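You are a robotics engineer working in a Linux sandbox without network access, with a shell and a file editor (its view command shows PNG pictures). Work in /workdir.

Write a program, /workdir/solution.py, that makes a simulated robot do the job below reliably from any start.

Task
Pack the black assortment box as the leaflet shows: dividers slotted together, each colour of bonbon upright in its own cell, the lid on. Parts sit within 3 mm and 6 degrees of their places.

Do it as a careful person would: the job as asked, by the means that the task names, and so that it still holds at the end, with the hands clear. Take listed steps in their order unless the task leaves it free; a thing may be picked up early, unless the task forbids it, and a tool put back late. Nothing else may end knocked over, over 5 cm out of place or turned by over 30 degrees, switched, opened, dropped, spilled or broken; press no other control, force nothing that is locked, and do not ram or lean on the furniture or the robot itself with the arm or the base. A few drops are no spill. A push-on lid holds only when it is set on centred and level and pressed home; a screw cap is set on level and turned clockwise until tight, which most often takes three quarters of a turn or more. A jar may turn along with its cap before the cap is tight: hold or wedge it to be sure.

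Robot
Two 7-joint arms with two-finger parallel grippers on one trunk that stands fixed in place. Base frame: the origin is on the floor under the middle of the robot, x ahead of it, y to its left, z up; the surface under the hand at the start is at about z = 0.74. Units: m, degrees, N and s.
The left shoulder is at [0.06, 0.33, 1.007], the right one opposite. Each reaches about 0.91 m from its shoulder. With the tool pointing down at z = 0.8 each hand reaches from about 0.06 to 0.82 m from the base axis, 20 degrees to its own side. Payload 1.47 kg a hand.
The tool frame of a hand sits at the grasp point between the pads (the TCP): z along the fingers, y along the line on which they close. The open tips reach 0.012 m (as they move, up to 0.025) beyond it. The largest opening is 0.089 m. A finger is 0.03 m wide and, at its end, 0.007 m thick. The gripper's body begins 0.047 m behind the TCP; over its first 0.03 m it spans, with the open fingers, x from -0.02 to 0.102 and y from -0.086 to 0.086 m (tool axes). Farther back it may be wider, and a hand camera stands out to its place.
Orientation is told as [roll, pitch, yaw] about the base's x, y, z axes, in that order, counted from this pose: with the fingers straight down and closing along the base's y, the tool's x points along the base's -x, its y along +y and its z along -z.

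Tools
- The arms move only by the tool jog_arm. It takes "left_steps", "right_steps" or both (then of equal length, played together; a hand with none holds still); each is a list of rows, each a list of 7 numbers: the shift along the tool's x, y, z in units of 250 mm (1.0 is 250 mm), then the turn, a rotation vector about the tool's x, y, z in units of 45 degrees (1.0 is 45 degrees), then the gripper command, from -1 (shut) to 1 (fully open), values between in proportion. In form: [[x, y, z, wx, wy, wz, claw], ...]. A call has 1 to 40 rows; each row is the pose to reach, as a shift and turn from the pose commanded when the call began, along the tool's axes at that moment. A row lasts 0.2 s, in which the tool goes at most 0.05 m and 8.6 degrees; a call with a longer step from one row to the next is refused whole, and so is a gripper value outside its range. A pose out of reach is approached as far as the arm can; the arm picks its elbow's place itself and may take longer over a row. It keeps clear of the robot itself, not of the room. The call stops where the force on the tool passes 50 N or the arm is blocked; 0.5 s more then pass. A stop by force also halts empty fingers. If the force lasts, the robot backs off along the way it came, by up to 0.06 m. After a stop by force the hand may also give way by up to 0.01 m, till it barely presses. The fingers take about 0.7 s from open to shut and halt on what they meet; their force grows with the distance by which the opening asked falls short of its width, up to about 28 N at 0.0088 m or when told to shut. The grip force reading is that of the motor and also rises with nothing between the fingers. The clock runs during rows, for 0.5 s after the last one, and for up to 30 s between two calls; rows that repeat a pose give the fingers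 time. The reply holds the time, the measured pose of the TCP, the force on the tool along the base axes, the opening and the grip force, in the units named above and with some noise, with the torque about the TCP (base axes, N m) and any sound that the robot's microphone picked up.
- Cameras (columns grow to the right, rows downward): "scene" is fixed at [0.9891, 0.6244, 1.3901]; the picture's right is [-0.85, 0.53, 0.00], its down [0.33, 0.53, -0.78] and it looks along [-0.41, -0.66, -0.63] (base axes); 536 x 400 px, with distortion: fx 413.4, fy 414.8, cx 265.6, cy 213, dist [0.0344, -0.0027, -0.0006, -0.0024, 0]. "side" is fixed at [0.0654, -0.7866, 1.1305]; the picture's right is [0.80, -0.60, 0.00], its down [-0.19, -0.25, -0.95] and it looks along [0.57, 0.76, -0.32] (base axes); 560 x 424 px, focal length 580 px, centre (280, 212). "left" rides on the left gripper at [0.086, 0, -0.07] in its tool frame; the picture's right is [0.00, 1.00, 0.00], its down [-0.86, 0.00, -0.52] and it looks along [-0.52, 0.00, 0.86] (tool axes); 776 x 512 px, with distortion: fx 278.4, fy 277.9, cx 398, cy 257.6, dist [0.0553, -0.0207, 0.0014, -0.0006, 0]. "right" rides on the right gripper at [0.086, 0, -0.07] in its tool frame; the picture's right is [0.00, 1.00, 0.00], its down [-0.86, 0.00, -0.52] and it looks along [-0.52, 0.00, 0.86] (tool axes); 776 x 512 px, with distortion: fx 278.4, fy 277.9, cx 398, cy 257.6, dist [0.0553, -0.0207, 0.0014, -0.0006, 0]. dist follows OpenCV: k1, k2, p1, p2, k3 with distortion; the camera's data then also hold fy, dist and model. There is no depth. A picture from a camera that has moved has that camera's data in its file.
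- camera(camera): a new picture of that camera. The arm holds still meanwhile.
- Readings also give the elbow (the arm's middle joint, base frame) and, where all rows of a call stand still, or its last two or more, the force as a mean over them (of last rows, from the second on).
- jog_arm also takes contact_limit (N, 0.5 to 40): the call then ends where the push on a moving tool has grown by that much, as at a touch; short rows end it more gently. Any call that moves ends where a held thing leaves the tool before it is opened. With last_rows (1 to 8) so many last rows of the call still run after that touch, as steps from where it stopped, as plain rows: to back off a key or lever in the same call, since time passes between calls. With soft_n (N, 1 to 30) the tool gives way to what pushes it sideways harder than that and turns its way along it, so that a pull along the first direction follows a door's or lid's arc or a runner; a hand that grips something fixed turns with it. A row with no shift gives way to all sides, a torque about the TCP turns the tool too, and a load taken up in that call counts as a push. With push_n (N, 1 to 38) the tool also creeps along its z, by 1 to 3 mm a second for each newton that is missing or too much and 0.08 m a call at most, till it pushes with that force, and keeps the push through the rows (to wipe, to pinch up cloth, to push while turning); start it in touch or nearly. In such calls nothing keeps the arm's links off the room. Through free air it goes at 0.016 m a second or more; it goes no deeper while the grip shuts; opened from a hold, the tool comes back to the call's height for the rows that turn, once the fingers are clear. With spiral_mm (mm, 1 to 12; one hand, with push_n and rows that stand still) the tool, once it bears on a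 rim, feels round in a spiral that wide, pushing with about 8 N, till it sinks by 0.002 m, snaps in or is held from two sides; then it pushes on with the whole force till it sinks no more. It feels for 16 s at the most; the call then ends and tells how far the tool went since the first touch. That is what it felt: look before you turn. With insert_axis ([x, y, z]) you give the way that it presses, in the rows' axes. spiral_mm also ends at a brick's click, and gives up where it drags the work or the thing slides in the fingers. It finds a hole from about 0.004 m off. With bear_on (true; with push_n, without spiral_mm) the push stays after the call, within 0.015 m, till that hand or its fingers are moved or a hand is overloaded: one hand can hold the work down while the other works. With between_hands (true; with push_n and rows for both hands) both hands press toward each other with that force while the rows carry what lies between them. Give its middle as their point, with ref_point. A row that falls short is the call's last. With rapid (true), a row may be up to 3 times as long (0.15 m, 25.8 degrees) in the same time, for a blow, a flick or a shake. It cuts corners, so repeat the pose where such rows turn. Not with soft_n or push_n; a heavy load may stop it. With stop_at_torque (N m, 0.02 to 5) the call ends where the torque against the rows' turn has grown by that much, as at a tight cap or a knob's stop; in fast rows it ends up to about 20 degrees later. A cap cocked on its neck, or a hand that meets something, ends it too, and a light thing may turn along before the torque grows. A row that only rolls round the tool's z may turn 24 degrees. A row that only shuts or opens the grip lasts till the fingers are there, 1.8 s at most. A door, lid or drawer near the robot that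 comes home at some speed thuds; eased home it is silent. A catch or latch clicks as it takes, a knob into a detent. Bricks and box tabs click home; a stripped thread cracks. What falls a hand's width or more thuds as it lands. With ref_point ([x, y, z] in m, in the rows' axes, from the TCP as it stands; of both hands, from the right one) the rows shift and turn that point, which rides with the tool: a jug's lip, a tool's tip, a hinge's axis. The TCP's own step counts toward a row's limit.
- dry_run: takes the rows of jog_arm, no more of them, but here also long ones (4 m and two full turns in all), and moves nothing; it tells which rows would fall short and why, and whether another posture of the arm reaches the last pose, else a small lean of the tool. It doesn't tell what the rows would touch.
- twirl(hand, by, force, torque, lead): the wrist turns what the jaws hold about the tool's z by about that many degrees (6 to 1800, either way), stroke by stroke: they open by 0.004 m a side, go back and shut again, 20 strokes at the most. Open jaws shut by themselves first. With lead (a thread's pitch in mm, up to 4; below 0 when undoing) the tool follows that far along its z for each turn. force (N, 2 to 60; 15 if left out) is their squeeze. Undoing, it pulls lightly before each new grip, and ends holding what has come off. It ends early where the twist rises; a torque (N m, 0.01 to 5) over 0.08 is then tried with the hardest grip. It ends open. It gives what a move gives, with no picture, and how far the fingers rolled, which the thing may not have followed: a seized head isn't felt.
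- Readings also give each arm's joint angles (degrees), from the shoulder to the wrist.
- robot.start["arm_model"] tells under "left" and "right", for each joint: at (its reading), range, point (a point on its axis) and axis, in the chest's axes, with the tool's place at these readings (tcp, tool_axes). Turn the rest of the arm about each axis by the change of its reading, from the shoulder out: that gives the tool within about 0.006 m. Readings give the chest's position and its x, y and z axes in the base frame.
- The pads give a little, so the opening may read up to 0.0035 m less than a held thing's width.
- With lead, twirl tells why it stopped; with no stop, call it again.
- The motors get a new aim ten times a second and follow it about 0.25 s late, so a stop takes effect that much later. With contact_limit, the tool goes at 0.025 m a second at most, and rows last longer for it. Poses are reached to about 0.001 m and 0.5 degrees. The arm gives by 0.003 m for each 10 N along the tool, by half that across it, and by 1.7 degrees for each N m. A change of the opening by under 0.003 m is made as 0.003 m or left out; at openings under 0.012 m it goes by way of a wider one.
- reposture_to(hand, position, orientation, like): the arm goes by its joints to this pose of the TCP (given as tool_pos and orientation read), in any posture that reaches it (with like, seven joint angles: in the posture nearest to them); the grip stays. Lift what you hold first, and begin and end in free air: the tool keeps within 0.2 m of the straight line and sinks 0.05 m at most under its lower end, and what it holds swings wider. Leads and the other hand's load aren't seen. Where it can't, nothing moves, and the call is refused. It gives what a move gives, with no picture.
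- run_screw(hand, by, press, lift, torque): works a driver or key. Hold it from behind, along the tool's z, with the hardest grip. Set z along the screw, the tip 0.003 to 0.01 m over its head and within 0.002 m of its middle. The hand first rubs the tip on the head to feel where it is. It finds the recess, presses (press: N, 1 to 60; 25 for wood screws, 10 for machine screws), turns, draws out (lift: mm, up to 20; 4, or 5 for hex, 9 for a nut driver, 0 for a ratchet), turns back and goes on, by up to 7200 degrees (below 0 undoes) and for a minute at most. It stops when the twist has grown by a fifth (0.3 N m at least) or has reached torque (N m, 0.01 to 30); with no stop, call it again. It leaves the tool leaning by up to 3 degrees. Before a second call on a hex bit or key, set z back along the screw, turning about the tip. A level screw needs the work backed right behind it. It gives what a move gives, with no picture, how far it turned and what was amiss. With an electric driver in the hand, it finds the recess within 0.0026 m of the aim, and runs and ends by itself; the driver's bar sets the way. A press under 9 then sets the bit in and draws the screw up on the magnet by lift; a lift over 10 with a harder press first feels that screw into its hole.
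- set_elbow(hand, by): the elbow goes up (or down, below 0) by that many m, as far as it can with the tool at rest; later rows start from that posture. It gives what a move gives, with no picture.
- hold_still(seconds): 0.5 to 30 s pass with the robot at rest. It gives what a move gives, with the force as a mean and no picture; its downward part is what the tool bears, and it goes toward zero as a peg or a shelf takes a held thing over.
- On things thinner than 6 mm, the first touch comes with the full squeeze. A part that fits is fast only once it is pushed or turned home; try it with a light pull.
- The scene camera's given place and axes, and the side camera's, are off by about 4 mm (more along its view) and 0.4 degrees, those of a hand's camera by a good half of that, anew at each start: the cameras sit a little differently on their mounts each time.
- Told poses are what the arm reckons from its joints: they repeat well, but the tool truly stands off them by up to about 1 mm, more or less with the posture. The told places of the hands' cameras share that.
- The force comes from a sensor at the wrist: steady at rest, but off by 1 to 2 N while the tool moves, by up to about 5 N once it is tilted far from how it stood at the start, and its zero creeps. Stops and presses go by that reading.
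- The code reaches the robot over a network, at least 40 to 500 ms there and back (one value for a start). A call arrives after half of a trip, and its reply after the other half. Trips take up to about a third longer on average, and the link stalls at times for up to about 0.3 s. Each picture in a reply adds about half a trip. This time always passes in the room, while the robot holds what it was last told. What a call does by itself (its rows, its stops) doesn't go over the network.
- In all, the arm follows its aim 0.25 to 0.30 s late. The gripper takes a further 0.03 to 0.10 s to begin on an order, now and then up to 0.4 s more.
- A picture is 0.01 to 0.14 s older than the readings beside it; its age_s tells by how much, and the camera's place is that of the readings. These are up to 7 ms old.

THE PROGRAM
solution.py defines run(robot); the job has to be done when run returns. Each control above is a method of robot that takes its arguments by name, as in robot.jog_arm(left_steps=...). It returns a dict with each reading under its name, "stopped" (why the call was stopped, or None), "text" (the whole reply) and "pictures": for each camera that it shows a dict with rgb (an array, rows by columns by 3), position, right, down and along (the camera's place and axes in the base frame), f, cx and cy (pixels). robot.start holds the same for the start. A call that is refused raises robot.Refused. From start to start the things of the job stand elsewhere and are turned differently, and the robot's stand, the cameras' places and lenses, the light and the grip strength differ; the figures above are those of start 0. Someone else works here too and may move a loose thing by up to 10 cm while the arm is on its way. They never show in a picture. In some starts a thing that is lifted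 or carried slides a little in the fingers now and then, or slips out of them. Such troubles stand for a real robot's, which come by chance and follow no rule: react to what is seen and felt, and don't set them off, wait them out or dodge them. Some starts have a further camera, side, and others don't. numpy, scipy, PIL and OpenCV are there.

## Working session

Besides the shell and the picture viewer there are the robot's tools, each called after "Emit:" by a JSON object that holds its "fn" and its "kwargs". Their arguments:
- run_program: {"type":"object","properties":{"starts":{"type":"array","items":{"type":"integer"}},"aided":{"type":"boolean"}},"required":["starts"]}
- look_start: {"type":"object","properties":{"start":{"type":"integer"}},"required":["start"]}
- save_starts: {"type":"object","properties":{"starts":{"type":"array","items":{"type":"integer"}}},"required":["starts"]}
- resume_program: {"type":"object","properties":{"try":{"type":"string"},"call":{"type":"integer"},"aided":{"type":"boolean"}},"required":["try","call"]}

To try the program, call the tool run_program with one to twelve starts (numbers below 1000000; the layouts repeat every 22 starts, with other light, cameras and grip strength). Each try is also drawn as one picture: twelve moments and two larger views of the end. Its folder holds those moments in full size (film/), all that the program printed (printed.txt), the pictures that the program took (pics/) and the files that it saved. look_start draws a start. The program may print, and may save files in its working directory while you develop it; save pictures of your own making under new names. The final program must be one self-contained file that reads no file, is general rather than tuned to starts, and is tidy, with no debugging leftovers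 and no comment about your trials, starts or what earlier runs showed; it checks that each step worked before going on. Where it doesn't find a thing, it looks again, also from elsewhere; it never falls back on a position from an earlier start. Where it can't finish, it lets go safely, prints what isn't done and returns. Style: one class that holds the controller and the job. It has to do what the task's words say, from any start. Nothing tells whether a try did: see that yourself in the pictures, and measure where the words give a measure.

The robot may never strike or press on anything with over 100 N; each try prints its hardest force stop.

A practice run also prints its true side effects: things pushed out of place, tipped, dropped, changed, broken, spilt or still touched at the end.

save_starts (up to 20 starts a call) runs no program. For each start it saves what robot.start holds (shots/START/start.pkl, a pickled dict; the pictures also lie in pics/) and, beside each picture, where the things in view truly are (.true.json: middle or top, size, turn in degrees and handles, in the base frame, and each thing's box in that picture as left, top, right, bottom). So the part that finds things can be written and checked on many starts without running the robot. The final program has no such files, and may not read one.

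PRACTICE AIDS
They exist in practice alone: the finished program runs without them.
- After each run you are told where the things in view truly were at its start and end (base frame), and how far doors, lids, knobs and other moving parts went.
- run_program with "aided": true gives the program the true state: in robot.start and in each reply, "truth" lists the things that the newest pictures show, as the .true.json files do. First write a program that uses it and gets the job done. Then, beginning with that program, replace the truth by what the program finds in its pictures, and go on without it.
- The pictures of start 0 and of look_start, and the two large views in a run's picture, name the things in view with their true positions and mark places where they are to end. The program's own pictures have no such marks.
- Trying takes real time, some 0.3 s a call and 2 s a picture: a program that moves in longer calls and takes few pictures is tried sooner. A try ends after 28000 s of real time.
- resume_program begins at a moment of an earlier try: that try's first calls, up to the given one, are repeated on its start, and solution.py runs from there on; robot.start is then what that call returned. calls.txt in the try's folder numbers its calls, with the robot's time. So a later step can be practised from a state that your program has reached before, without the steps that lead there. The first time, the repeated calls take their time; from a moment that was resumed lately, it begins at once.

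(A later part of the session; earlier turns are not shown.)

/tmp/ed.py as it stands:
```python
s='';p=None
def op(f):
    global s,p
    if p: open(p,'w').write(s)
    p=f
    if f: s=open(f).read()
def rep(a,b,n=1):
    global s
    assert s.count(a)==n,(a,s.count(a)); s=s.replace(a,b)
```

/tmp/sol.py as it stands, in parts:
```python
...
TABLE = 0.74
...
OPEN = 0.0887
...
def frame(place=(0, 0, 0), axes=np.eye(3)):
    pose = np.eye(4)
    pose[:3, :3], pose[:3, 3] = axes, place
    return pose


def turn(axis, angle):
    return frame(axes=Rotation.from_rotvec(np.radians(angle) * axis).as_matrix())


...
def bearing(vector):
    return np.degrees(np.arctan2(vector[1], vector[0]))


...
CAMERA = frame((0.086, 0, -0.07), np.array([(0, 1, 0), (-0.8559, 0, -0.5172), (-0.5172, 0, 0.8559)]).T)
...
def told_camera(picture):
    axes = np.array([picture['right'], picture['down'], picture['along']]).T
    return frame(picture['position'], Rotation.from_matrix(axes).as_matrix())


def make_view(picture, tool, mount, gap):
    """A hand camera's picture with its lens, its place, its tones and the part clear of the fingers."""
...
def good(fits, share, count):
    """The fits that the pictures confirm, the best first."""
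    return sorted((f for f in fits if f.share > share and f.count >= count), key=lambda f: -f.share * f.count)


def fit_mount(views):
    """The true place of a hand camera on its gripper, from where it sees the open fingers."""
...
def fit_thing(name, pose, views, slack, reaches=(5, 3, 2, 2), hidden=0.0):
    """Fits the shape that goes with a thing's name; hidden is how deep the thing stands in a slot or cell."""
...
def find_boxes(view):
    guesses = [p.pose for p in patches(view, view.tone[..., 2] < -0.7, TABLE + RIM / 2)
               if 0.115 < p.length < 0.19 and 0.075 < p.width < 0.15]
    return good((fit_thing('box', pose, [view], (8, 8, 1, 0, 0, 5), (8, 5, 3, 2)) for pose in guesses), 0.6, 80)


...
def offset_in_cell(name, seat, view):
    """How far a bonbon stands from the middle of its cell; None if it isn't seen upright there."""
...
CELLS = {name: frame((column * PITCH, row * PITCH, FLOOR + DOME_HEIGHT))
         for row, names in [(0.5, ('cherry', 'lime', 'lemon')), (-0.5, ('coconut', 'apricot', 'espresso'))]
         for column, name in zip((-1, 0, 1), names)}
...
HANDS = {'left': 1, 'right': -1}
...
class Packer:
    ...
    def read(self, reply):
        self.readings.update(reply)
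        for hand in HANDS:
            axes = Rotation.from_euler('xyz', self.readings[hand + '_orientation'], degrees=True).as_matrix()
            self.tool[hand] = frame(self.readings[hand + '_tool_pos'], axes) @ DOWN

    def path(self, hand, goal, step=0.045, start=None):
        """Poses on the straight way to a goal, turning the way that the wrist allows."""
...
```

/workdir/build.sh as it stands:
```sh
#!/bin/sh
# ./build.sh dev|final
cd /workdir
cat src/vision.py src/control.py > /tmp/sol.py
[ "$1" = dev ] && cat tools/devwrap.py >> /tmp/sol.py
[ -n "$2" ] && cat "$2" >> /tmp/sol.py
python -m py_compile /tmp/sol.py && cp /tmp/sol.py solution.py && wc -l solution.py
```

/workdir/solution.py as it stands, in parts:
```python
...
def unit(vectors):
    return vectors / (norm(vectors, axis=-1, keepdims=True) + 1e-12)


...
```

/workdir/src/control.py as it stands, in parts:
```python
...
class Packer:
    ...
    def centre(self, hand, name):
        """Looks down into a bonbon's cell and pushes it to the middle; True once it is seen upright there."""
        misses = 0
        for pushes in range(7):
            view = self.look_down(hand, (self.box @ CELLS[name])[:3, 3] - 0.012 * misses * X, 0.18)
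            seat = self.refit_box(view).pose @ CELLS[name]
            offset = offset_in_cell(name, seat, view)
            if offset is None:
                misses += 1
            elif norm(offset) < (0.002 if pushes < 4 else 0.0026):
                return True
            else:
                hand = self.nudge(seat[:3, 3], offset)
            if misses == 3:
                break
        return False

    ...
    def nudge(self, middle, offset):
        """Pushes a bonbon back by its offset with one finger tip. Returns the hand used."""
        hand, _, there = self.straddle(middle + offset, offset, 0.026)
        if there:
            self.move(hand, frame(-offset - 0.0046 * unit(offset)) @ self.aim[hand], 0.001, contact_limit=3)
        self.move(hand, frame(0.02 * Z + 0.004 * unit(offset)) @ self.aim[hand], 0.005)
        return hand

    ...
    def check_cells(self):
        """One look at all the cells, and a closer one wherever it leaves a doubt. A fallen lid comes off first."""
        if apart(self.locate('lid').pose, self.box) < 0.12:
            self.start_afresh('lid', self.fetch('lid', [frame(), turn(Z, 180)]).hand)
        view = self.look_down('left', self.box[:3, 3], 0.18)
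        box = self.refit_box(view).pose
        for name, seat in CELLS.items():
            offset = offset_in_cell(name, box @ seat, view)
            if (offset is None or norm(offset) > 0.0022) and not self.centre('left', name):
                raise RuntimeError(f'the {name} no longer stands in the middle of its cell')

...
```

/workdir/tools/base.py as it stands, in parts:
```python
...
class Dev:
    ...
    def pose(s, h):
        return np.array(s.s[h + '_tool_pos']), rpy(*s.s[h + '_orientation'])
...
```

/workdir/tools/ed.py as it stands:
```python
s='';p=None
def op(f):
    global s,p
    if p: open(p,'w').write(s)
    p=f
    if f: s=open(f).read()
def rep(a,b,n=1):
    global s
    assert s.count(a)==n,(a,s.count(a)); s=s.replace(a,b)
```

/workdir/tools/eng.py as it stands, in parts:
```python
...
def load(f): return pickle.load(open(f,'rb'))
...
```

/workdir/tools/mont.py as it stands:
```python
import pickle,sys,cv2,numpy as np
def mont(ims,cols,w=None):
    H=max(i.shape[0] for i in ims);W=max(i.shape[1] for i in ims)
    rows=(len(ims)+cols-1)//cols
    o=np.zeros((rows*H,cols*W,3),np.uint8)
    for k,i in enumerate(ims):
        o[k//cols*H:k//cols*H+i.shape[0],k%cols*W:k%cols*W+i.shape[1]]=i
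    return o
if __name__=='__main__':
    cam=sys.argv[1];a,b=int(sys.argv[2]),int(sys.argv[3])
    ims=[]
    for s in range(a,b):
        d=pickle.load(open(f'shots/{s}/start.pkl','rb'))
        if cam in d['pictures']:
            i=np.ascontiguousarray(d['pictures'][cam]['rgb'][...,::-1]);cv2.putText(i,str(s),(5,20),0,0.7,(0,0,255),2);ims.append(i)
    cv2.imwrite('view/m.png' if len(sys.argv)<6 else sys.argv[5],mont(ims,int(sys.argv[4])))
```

View /workdir/runs/046_start113/film.png

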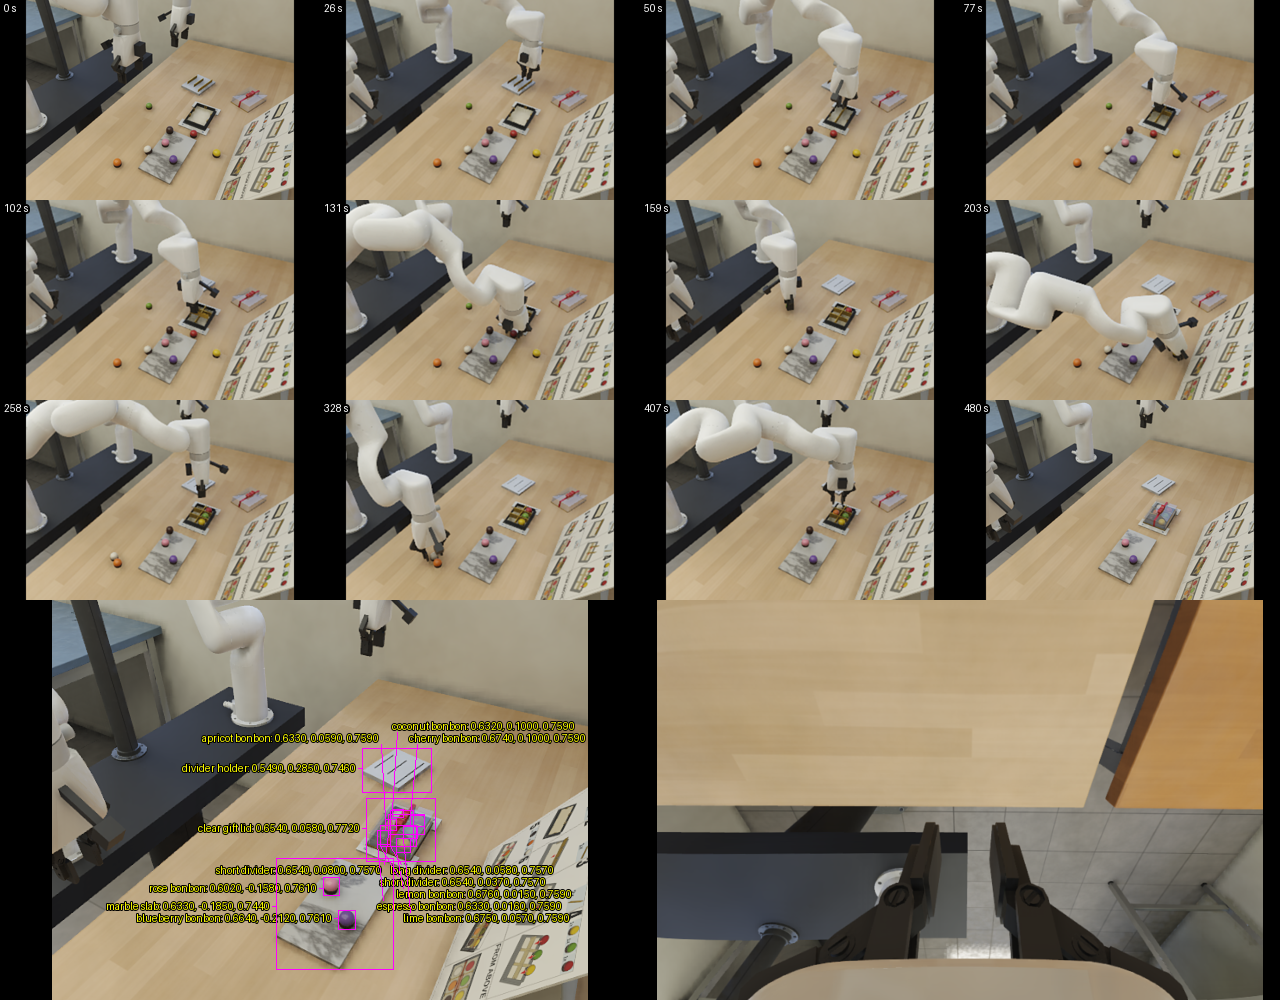

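```bash
cd /workdir && for k in 100 101 102 103 104 105 106 107 108 109 110; do echo "== $k"; grep -E '== PUT|refit_box' runs/042_start$k/log.txt | sed -E 's/ *FIT refit_box box \[([-0-9.]+) ([-0-9.]+) [0-9.]+\].* ([0-9.]+\/[0-9]+) *(TRUE \[([-0-9]+) ([-0-9]+).*)?/\1,\2(\5,\6)/; s/== PUT (.{4}).*/|\1/' | tr '\n' ' ' | cut -c1-900; echo; done
```

```text
== 100
|long 653.1,-40.3(653,-40) 654.1,-40.9(654,-41) |shor 653.7,-40.4(654,-41) 654.4,-40.2(654,-41) |shor 653.3,-38.9(654,-41) 653.1,-38.1(654,-40) |cher 653.1,-38.1(654,-40) 653.0,-38.3(654,-40) |lime 652.8,-37.8(654,-40) 653.0,-38.2(654,-40) |lemo 653.4,-37.8(654,-40) 653.2,-38.3(654,-40) 653.2,-38.3(654,-40) |coco 652.8,-38.3(654,-40) 653.0,-38.4(654,-40) 653.9,-38.9(654,-40) |apri 653.3,-38.6(654,-40) 653.0,-38.5(654,-40) |espr 652.8,-37.7(654,-40) 653.4,-38.7(654,-40) |lid  653.7,-39.1(654,-40) 653.4,-41.6(654,-40) 

== 101
|long 603.5,11.3(603,10) 603.9,11.4(604,10) |shor 603.2,11.2(604,10) 603.3,12.2(604,10) |shor 603.5,11.5(604,10) 602.8,12.4(604,10) |cher 603.3,10.5(604,10) 602.7,10.9(604,10) |lime 603.2,10.2(604,10) 602.8,10.3(604,10) |lemo 604.7,11.6(604,10) 603.8,12.0(604,10) |coco 604.2,12.3(604,10) 604.2,12.0(604,10) 604.2,12.1(604,10) |apri 603.3,11.4(604,10) 603.2,11.2(604,10) 604.0,12.0(604,10) |espr 603.3,10.5(604,10) 603.3,11.2(604,10) |lid  603.5,12.2(604,10) 603.5,12.0(604,10) 

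== 102
|long 603.9,-40.5(603,-40) 604.8,-40.9(604,-41) |shor 604.9,-40.4(604,-41) 605.4,-40.7(604,-41) |shor 605.1,-40.6(604,-41) 604.7,-40.8(604,-41) 605.3,-40.7(604,-41) |cher 604.0,-41.4(604,-41) 604.0,-41.2(604,-41) |lime 603.6,-41.5(604,-41) 603.3,-41.3(604,-41) |lemo 603.5,-41.5(604,-41) 603.4,-41.1(604,-41) |coco 605.0,-40.6(604,-41) 605.1,-40.7(604,-41) |apri 604.1,-41.8(604,-41) 604.4,-41.9(604,-41) |espr 603.7,-42.1(604,-41) 604.3,-42.2(604,-41) |lid  605.2,-40.8(604,-41) 604.9,-43.3(604,-41) 605.0,-37.7(604,-41) 

== 103
|long 652.9,-40.2(653,-40) 652.1,-40.9(653,-41) |shor 652.2,-40.8(653,-41) 652.6,-41.4(653,-41) |shor 652.8,-41.2(653,-41) 653.0,-40.6(654,-41) |cher 653.4,-41.1(654,-41) 653.7,-40.9(654,-41) |lime 653.8,-41.7(654,-41) 653.8,-40.9(654,-41) |lemo 653.8,-41.2(654,-41) 653.4,-41.3(654,-41) |coco 653.8,-40.3(654,-41) 653.5,-41.4(654,-41) 653.1,-40.7(654,-41) |apri 653.2,-41.8(654,-41) 653.1,-41.4(654,-41) |espr 653.5,-41.2(654,-41) 653.3,-40.9(654,-41) |lid  653.1,-41.3(654,-41) 653.1,-41.0(654,-41) 652.9,-41.3(654,-41) 

== 104
|long 653.0,10.2(653,10) 653.7,9.4(653,9) |shor 653.4,9.9(653,9) 654.2,9.4(654,9) |shor 654.2,9.3(654,9) 654.3,9.2(654,9) |cher 654.1,7.9(654,9) 653.8,8.4(654,9) 654.3,9.1(654,9) |lime 653.7,8.4(654,9) 653.7,8.5(654,9) |lemo 653.5,7.7(654,9) 653.6,8.4(654,9) |coco 654.1,9.2(654,9) 654.0,9.1(654,9) |apri 653.9,8.4(654,9) 653.7,8.2(654,9) 654.3,9.3(654,9) |espr 653.4,8.2(654,9) 653.8,8.3(654,9) |lid  654.3,9.4(654,9) 654.1,6.8(654,9) 654.1,8.9(654,9) 

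== 105
|long 653.0,59.7(653,60) 653.2,59.1(653,60) |shor 653.6,59.3(653,60) 654.4,59.2(654,60) |shor 654.3,59.3(654,60) 654.0,58.7(653,59) |cher 653.1,58.8(653,59) 652.7,59.0(653,59) 653.4,58.3(653,59) |lime 652.9,59.0(653,59) 652.7,59.1(653,59) 653.6,58.2(653,59) |lemo 653.6,58.1(653,59) 654.1,58.5(653,59) |coco 653.1,58.9(653,59) 652.8,58.8(653,59) |apri 653.8,58.5(653,59) 654.1,58.5(653,59) |espr 652.9,59.0(653,59) 652.9,58.8(653,59) |lid  654.1,59.1(653,59) 654.3,60.1(653,59) 

== 106
|long 653.9,-40.7(653,-40) 655.0,-41.4(654,-41) |shor 654.6,-41.0(654,-41) 654.9,-41.1(654,-41) 655.0,-41.2(654,-41) 655.4,-41.1(654,-41) |shor 655.1,-41.3(654,-41) 655.2,-41.2(654,-41) 655.1,-41.5(654,-41) 655.4,-41.3(654,-41) |cher 654.3,-40.5(654,-41) 654.3,-40.7(654,-41) 654.3,-40.7(654,-41) |lime 653.9,-40.7(654,-41) 654.1,-40.5(654,-41) |lemo 654.0,-40.9(654,-41) 654.4,-40.8(654,-41) |coco 654.3,-40.7(654,-41) 654.5,-40.6(654,-41) |apri 653.9,-40.9(654,-41) 654.2,-40.6(654,-41) |espr 654.2,-40.9(654,-41) 654.4,-41.0(654,-41) |lid  655.5,-41.5(654,-41) 655.1,-39.7(654,-41) 

== 107
|long 602.9,10.0(603,10) 602.9,10.4(603,10) |shor 602.5,9.9(603,10) 602.7,9.4(603,10) |shor 603.0,9.3(603,10) 603.3,9.3(604,9) |cher 603.6,9.4(604,9) 603.4,9.3(604,9) |lime 603.8,9.6(604,9) 603.4,9.0(604,9) 603.1,9.4(604,9) |lemo 603.5,9.3(604,9) 603.3,9.2(604,9) |coco 603.3,9.6(604,9) 603.4,9.5(604,9) |apri 603.2,9.1(604,9) 603.2,9.1(604,9) |espr 603.1,8.8(604,9) 603.2,9.3(604,9) |lid  603.1,9.4(604,9) 603.1,9.0(604,9) 

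== 108
|long 603.2,9.8(603,10) 603.2,9.1(603,9) |shor 603.4,9.0(603,9) 604.1,8.4(604,9) |shor 603.6,8.8(604,9) 604.5,8.3(604,9) |cher 604.1,8.9(604,9) 604.2,8.4(604,9) |lime 604.0,9.1(604,9) 604.3,9.5(604,9) |lemo 604.4,9.2(604,9) 604.6,9.1(604,9) |coco 604.6,9.1(604,9) 604.8,9.3(604,9) 604.2,8.8(604,9) |apri 604.1,8.7(604,9) 604.5,8.2(604,9) |espr 604.7,8.5(604,9) 604.3,8.4(604,9) 604.1,9.4(604,9) 604.6,9.0(604,9) |lid  604.4,8.5(604,9) 604.1,8.3(604,9) 

== 109
|long 653.2,-39.6(653,-40) 653.6,-39.3(653,-40) |shor 653.5,-39.2(653,-40) 653.4,-39.1(653,-40) |shor 653.3,-39.7(653,-40) 653.9,-39.6(654,-40) |cher 654.0,-40.1(654,-40) 653.9,-39.7(654,-40) |lime 653.3,-39.6(654,-40) 653.7,-39.9(654,-40) 653.9,-40.3(654,-40) 653.8,-39.9(654,-40) |lemo 653.5,-40.2(654,-40) 653.5,-39.9(654,-40) |coco 653.4,-39.9(654,-40) 653.2,-39.6(654,-40) |apri 654.0,-39.9(654,-40) 654.0,-39.8(654,-40) 653.8,-40.0(654,-40) 654.1,-39.9(654,-40) 653.9,-39.9(654,-40) 654.0,-40.1(654,-40) 654.0,-40.2(654,-40) 654.3,-40.1(654,-40) |espr 653.9,-40.1(654,-40) 653.9,-40.3(654,-40) 653.3,-39.8(654,-40) |lid  653.6,-39.4(654,-40) 654.1,-39.6(654,-40) 

== 110
|long 653.5,-40.2(653,-40) 654.3,-40.4(654,-41) |shor 653.6,-40.0(654,-41) 653.8,-40.0(654,-40) |shor 653.7,-39.7(654,-40) 654.2,-39.3(654,-40) |cher 653.5,-39.5(654,-40) 653.3,-39.1(654,-40) |lime 653.7,-39.9(654,-40) 653.6,-39.7(654,-40) |lemo 653.5,-40.7(654,-40) 654.4,-39.2(654,-40) |coco 654.2,-39.3(654,-40) 654.6,-39.3(654,-40) |apri 653.8,-39.8(654,-40) 654.4,-39.5(654,-40) |espr 654.3,-40.0(654,-40) 654.4,-39.8(654,-40) 654.5,-39.6(654,-40) |lid  654.2,-39.5(654,-40) 654.5,-41.8(654,-40) 654.4,-39.4(654,-40) 654.2,-43.2(654,-40) 
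```

```bash
cd /workdir && for k in 81 100 101 102 103 104 105 106 107 108 109 110; do echo "== $k"; grep -E 'CELL|nudge$|PUT lid' runs/042_start$k/log.txt | sed -E 's/ *CELL \[(.*)\] (...)[a-z]* \[.*/\2[\1]/; s/ *!! nudge/>/; s/== PUT lid.*/|/' | tr '\n' ' '; echo; done
```

```text
== 81
che[0.1 -1.3] lim[-1.4 -1.1] lem[0.2 -0.2] coc[3.9 1.9] > coc[0.3 -0.2] apr[-1.0 1.2] esp[0.4 -0.4] | che[-0.2 -0.8] lim[-0.9 -1.1] lem[-0.1 -0.1] coc[0.3 0.2] apr[-1.6 1.2] esp[0.6 -0.4] 
== 100
che[0.7 0.2] lim[-0.7 -1.4] lem[1.9 1.7] > lem[0.3 -0.0] coc[0.9 -2.6] > coc[0.2 0.4] apr[0.6 1.1] esp[-0.6 0.1] | che[0.6 0.4] lim[-0.4 -1.2] lem[0.3 -0.0] coc[0.3 0.6] apr[0.4 1.2] esp[-0.5 -0.1] 
== 101
che[0.2 0.0] lim[0.2 -0.5] lem[1.2 1.1] coc[-3.2 0.4] > coc[-1.0 -0.5] apr[-2.2 -0.6] > apr[-1.6 -0.4] esp[1.0 0.2] | che[0.1 0.1] lim[0.5 -1.0] lem[1.3 1.1] coc[-0.8 -0.3] apr[-2.0 -0.2] esp[1.2 0.2] 
== 102
che[-1.6 0.3] lim[0.4 -1.0] lem[-0.6 -0.1] coc[0.7 -0.2] apr[0.1 0.3] esp[-0.5 0.7] | che[-1.7 0.5] lim[0.6 -1.1] lem[-0.6 -0.3] coc[0.5 0.4] apr[-0.2 0.2] esp[-0.3 0.4] 
== 103
che[0.8 0.3] lim[0.3 0.1] lem[0.5 0.3] coc[3.1 2.6] > coc[0.8 0.7] apr[-0.0 -0.1] esp[-1.2 1.5] | che[0.7 0.2] lim[0.6 0.1]    !! CELL none lemon [674.2 -83.2] TRUE [675 -83 759] y32 t0 lem[0.4 0.1] coc[1.0 1.0] apr[-0.4 -0.1] esp[-1.0 1.3] 
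== 104
che[2.1 -4.6] > che[0.2 -1.1] lim[0.0 -1.0] lem[-0.2 -0.2] coc[1.5 0.1] apr[-2.1 1.7] > apr[-0.8 0.2] esp[-0.6 -0.2] | che[0.1 -1.0] lim[0.2 -1.1] lem[-0.3 -0.3] coc[1.6 0.2] apr[-1.2 0.3] esp[-0.5 -0.6] 
== 105
che[-2.0 0.6] > che[-0.4 0.2] lim[-3.1 -1.1] > lim[-1.8 -0.4] lem[-0.1 -0.3] coc[-0.4 1.2] apr[-0.3 0.6] esp[-1.2 -0.1] | che[-0.4 0.2] lim[-1.6 -0.5] lem[-0.2 -0.3] coc[-0.4 1.2] apr[-0.5 0.6] esp[-1.2 -0.3] 
== 106
che[-0.3 -2.2] > che[0.2 -0.8] lim[0.1 -0.7] lem[-0.1 -0.3] coc[0.3 -0.1] apr[0.1 -1.1] esp[-0.7 0.2] | che[0.3 -0.5] lim[0.2 -0.6] lem[-0.2 -0.2] coc[0.3 0.1] apr[-0.2 -0.8] esp[-0.7 -0.0] 
== 107
che[-0.0 0.1] lim[2.3 1.1] > lim[1.7 0.6] lem[0.0 0.9] coc[-0.4 -0.4] apr[0.0 0.6] esp[0.1 -0.9] | che[0.1 0.1] lim[2.0 0.7] lem[0.0 1.0] coc[-0.2 -0.2] apr[-0.2 0.7] esp[0.2 -0.7] 
== 108
che[-0.5 0.3] lim[0.7 -0.1] lem[0.3 -0.8] coc[-2.0 -1.2] > coc[-0.8 -0.5] apr[-0.2 0.5] esp[0.2 -0.3] | che[-0.5 0.2] lim[1.2 0.2] lem[0.2 -0.7] coc[-0.8 -0.4] apr[-0.5 0.6] esp[0.5 -0.4] 
== 109
che[-1.2 -1.4] lim[0.1 -0.2] lem[-0.6 -1.6] coc[-0.8 -0.1]    !! CELL none apricot [633.0 -39.8] TRUE [541 -86 753] y-170 t0    !! CELL none apricot [632.8 -40.0] TRUE [541 -86 753] y-170 t0    !! CELL none apricot [633.1 -39.9] TRUE [541 -86 753] y-170 t0 apr[-0.6 0.5] esp[-5.3 0.5] > esp[-0.6 0.3] | che[-1.0 -1.2] lim[0.4 -0.1] lem[-0.7 -1.6] coc[-0.8 0.0] apr[-0.9 0.5] esp[-0.5 -0.1] 
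== 110
che[-0.5 0.6] lim[0.6 1.4] lem[-0.6 0.6] coc[0.6 0.3] apr[-0.5 0.3] esp[-3.7 -0.5] > esp[-1.2 0.2] | che[-0.4 0.8] lim[0.9 1.4] lem[-0.5 0.7] coc[0.6 0.5] apr[-0.7 0.3] esp[-1.0 -0.1] 
```

```bash
cd /workdir && ls runs/046_start122/pics | head -12; ls runs/046_start122/pics | tail -24; cat runs/046_start122/pics/$(ls runs/046_start122/pics | grep json | tail -1); tail -25 runs/046_start122/calls.txt; for d in runs/046_*; do echo $d $(cut -d' ' -f4- $d/calls.txt | sort | uniq -c | tr '\n' ' '); done
```

```text
000_left.json
000_left.png
000_right.json
000_right.png
000_scene.json
000_scene.png
000_side.json
000_side.png
003_left.json
003_left.png
004_right.json
004_right.png
189_right.json
189_right.png
194_right.json
194_right.png
197_right.json
197_right.png
199_right.json
199_right.png
203_right.json
203_right.png
209_right.json
209_right.png
212_left.json
212_left.png
214_left.json
214_left.png
216_left.json
216_left.png
220_left.json
220_left.png
224_left.json
224_left.png
231_left.json
231_left.png
{"position": [0.6257, -0.0387, 0.9404], "right": [-0.866, -0.5, 0.0004], "down": [-0.4803, 0.8321, 0.2773], "along": [-0.1389, 0.24, -0.9608], "f": 278.4, "cx": 398.0, "cy": 257.6, "fy": 277.9, "dist": [0.0553, -0.0207, 0.0014, -0.0006, 0], "model": "radial", "age_s": 0.046}174 317.1 s jog_arm
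175 319.0 s jog_arm
176 319.1 s camera
177 323.2 s jog_arm
178 327.5 s jog_arm
179 327.6 s camera
180 331.1 s jog_arm
181 331.2 s camera
182 334.3 s jog_arm
183 334.4 s camera
184 335.8 s jog_arm
185 340.3 s jog_arm
186 340.4 s camera
187 342.0 s jog_arm
188 344.2 s jog_arm
189 345.3 s jog_arm
190 345.4 s camera
191 346.8 s jog_arm
192 350.4 s jog_arm
193 352.7 s jog_arm
194 354.2 s jog_arm
195 355.5 s jog_arm
196 358.0 s jog_arm
197 358.1 s camera
198 362.3 s jog_arm
runs/046_start111 47 camera 100 jog_arm 1 reposture_to
runs/046_start112 52 camera 134 jog_arm
runs/046_start113 64 camera 147 jog_arm 2 reposture_to
runs/046_start114 47 camera 103 jog_arm
runs/046_start115 55 camera 130 jog_arm 1 reposture_to
runs/046_start116 62 camera 147 jog_arm 1 reposture_to
runs/046_start117 50 camera 121 jog_arm 1 reposture_to
runs/046_start118 71 camera 145 jog_arm 1 reposture_to
runs/046_start119 48 camera 121 jog_arm 1 reposture_to
runs/046_start120 55 camera 119 jog_arm 1 reposture_to
runs/046_start121 47 camera 109 jog_arm
runs/046_start122 55 camera 142 jog_arm 1 reposture_to
```

```bash
cd /workdir && cat > tools/post.py <<'E'
# offline look at an unlogged try: searches (slips / moved things) and the cell offsets in the last check
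import json,sys
exec(open('/workdir/tools/rv.py').read())
def pics(d):
    out=[]
    for f in sorted(glob.glob(d+'/pics/*.json'),key=lambda f:int(os.path.basename(f).split('_')[0])):
        n,cam=os.path.basename(f)[:-5].split('_')
        if cam in HANDS: out.append((int(n),cam,json.load(open(f)),f[:-5]+'.png'))
    return out
def view(p,mount,gap=OPEN):
    q=dict(p[2]);q['rgb']=cv2.imread(p[3])[...,::-1]
    return make_view(q,told_camera(q)@inv(CAMERA),mount,gap)
if __name__=='__main__':
  for d in sorted(glob.glob(f'/workdir/runs/{sys.argv[1]}_*')):
    P=pics(d)
    s=[(p[0],p[1][0],np.round(p[2]['position'][:2],2).tolist()) for p in P[8:] if abs(p[2]['position'][2]-0.97)<0.003 and p[2]['along'][2]<-0.85]
    mount=fit_mount([view(p,CAMERA) for p in P[:8] if p[1]=='left'])
    box=good((b for p in P[:8] if p[1]=='left' for b in find_boxes(view(p,mount))),0,0)
    box=frame((*box[0].pose[:2,3],TABLE))@turn(Z,bearing(box[0].pose[:,0])%180-180)
    res=None
    for p in P[::-1]:
        if p[1]=='left' and abs(p[2]['position'][2]-0.92)<0.003 and norm(np.array(p[2]['position'][:2])-box[:2,3])<0.008:
            v=view(p,mount,0.03);b=fit_thing('box',box,[v],(2.5,2.5,.8,0,0,.8),(7,4,2,2)).pose
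            res=[(n[:3],offset_in_cell(n,b@c,v)) for n,c in CELLS.items()];break
    print(os.path.basename(d),'searches',s)
    print('    ',p[0],' '.join(n+('None' if o is None else '[%.1f %.1f]'%tuple(o[:2]*1e3)) for n,o in res))
E
python3 tools/post.py 046
```

```text
046_start111 searches []
     164 che[0.4 0.4] lim[0.3 -0.7] lem[-0.2 -0.4] coc[-0.9 -1.8] apr[-1.0 0.3] esp[0.0 -0.6]
046_start112 searches []
     208 che[0.4 -0.6] lim[0.7 -0.0] lem[-0.3 1.0] coc[0.0 1.0] apr[-0.4 0.9] esp[0.1 0.2]
046_start113 searches [(144, 'l', [0.59, 0.06]), (146, 'l', [0.66, 0.13]), (160, 'l', [0.59, 0.06]), (162, 'l', [0.66, 0.13])]
     238 che[-0.7 -0.9] lim[0.2 -1.4] lem[1.0 -1.5] coc[-1.3 -0.6] apr[-0.2 -0.1] esp[0.2 -0.4]
046_start114 searches []
     166 che[0.6 -0.8] lim[0.9 -0.1] lem[1.5 0.4] coc[0.0 0.6] apr[-0.8 -0.1] esp[-0.7 -0.4]
046_start115 searches [(173, 'r', [0.71, -0.18]), (175, 'r', [0.78, -0.11])]
     203 che[-1.0 0.9] lim[-0.5 0.0] lem[-1.3 1.1] coc[-0.3 -0.3] apr[-0.4 -0.2] esp[-0.2 -0.6]
046_start116 searches [(180, 'l', [0.57, 0.1]), (182, 'l', [0.64, 0.17]), (196, 'l', [0.42, 0.1]), (198, 'l', [0.49, 0.17])]
     200 che[-4.5 -0.7] lim[1.3 -0.3] lem[0.8 -0.2] coc[-1.5 3.9] apr[0.3 0.7] esp[0.4 0.5]
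046_start117 searches []
     189 che[0.2 0.5] lim[-0.9 0.8] lem[0.9 -0.1] coc[-0.3 0.0] apr[-2.0 1.0] esp[0.0 0.2]
046_start118 searches [(189, 'l', [0.67, 0.11]), (191, 'l', [0.74, 0.18])]
     228 che[-1.8 1.4] lim[-0.7 1.3] lem[0.7 -0.8] cocNone apr[-0.1 0.0] espNone
046_start119 searches []
     183 che[-0.6 -1.5] lim[0.3 -0.6] lem[0.5 -0.7] coc[-0.4 0.5] apr[0.0 0.3] esp[-0.9 0.4]
046_start120 searches [(118, 'r', [0.66, -0.48]), (120, 'r', [0.73, -0.41])]
     195 che[0.4 -0.0] lim[0.8 2.0] lem[0.0 0.6] coc[0.7 0.2] apr[-0.4 1.4] esp[-0.1 -0.4]
046_start121 searches []
     171 che[-0.4 -0.8] lim[0.1 -0.6] lem[-0.3 -0.1] coc[-0.0 0.1] apr[-0.4 0.9] esp[0.1 -1.3]
046_start122 searches []
     212 che[1.0 -0.4] lim[0.5 0.1] lem[1.4 0.2] coc[1.4 1.8] apr[-0.8 -0.6] esp[0.2 0.6]
```

```bash
cd /workdir && cat > /tmp/a.py <<'E'
import sys;sys.argv=['x']
exec(open('/workdir/tools/post.py').read().split("if __name__")[0])
ims=[]
for st,ns in [(113,(144,160)),(115,(173,)),(116,(180,196)),(118,(189,)),(120,(118,))]:
    P=pics(f'/workdir/runs/046_start{st}');idx={p[0]:k for k,p in enumerate(P)}
    for n in ns:
        for k in range(idx[n]-2,idx[n]+2):
            im=cv2.resize(cv2.imread(P[k][3]),None,fx=.5,fy=.5,interpolation=cv2.INTER_AREA)
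            cv2.putText(im,f'{st} #{P[k][0]} {P[k][1]}',(4,16),0,.55,(0,0,255),2);ims.append(im)
cv2.imwrite('/tmp/a.png',mont(ims,4))
E
python3 /tmp/a.py
```

```text
(no output)
```

View /tmp/a.png

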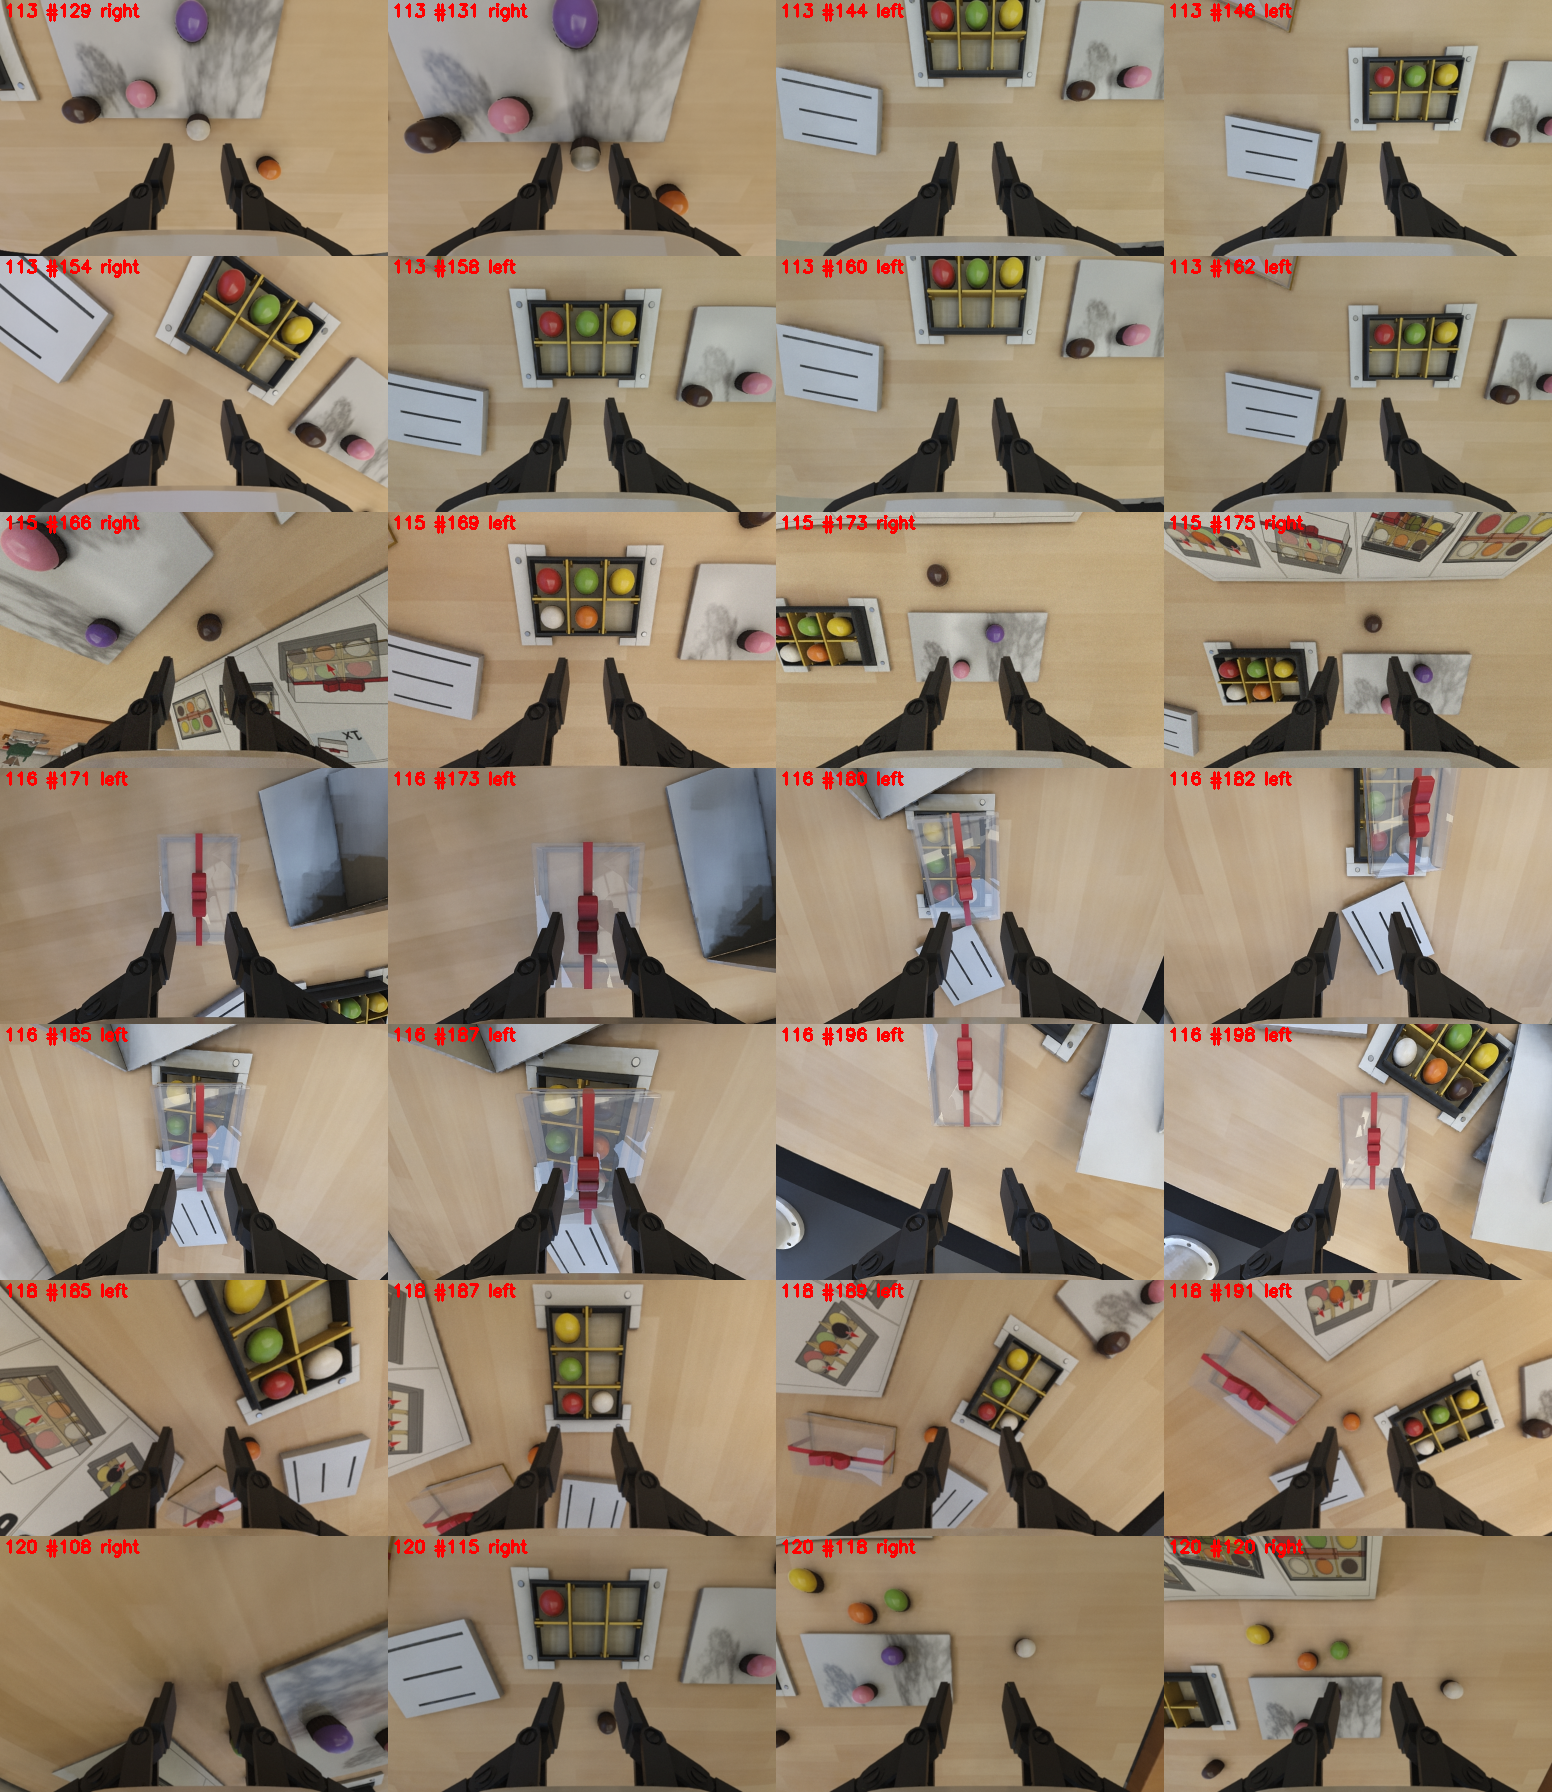

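```bash
cd /workdir && cat > /tmp/e.py <<'E'
exec(open('tools/ed.py').read())
op('src/control.py')
rep("elif norm(offset) < (0.002 if pushes < 4 else 0.0026):","elif norm(offset) < 0.0016 + 0.00015 * pushes:")
rep("frame(-offset - 0.0046 * unit(offset))","frame(-offset - 0.0053 * unit(offset))")
rep("norm(offset) > 0.0022) and not","norm(offset) > 0.0019) and not")
op(None)
E
python3 /tmp/e.py && ./build.sh final && diff solution.py tools/final_046.py; python3 -c "import solution" && cp solution.py tools/final_047.py
```

```text
1471 solution.py
1358c1358
<             elif norm(offset) < 0.0016 + 0.00015 * pushes:
---
>             elif norm(offset) < (0.002 if pushes < 4 else 0.0026):
1383c1383
<             self.move(hand, frame(-offset - 0.0053 * unit(offset)) @ self.aim[hand], 0.001, contact_limit=3)
---
>             self.move(hand, frame(-offset - 0.0046 * unit(offset)) @ self.aim[hand], 0.001, contact_limit=3)
1432c1432
<             if (offset is None or norm(offset) > 0.0019) and not self.centre('left', name):
---
>             if (offset is None or norm(offset) > 0.0022) and not self.centre('left', name):
```

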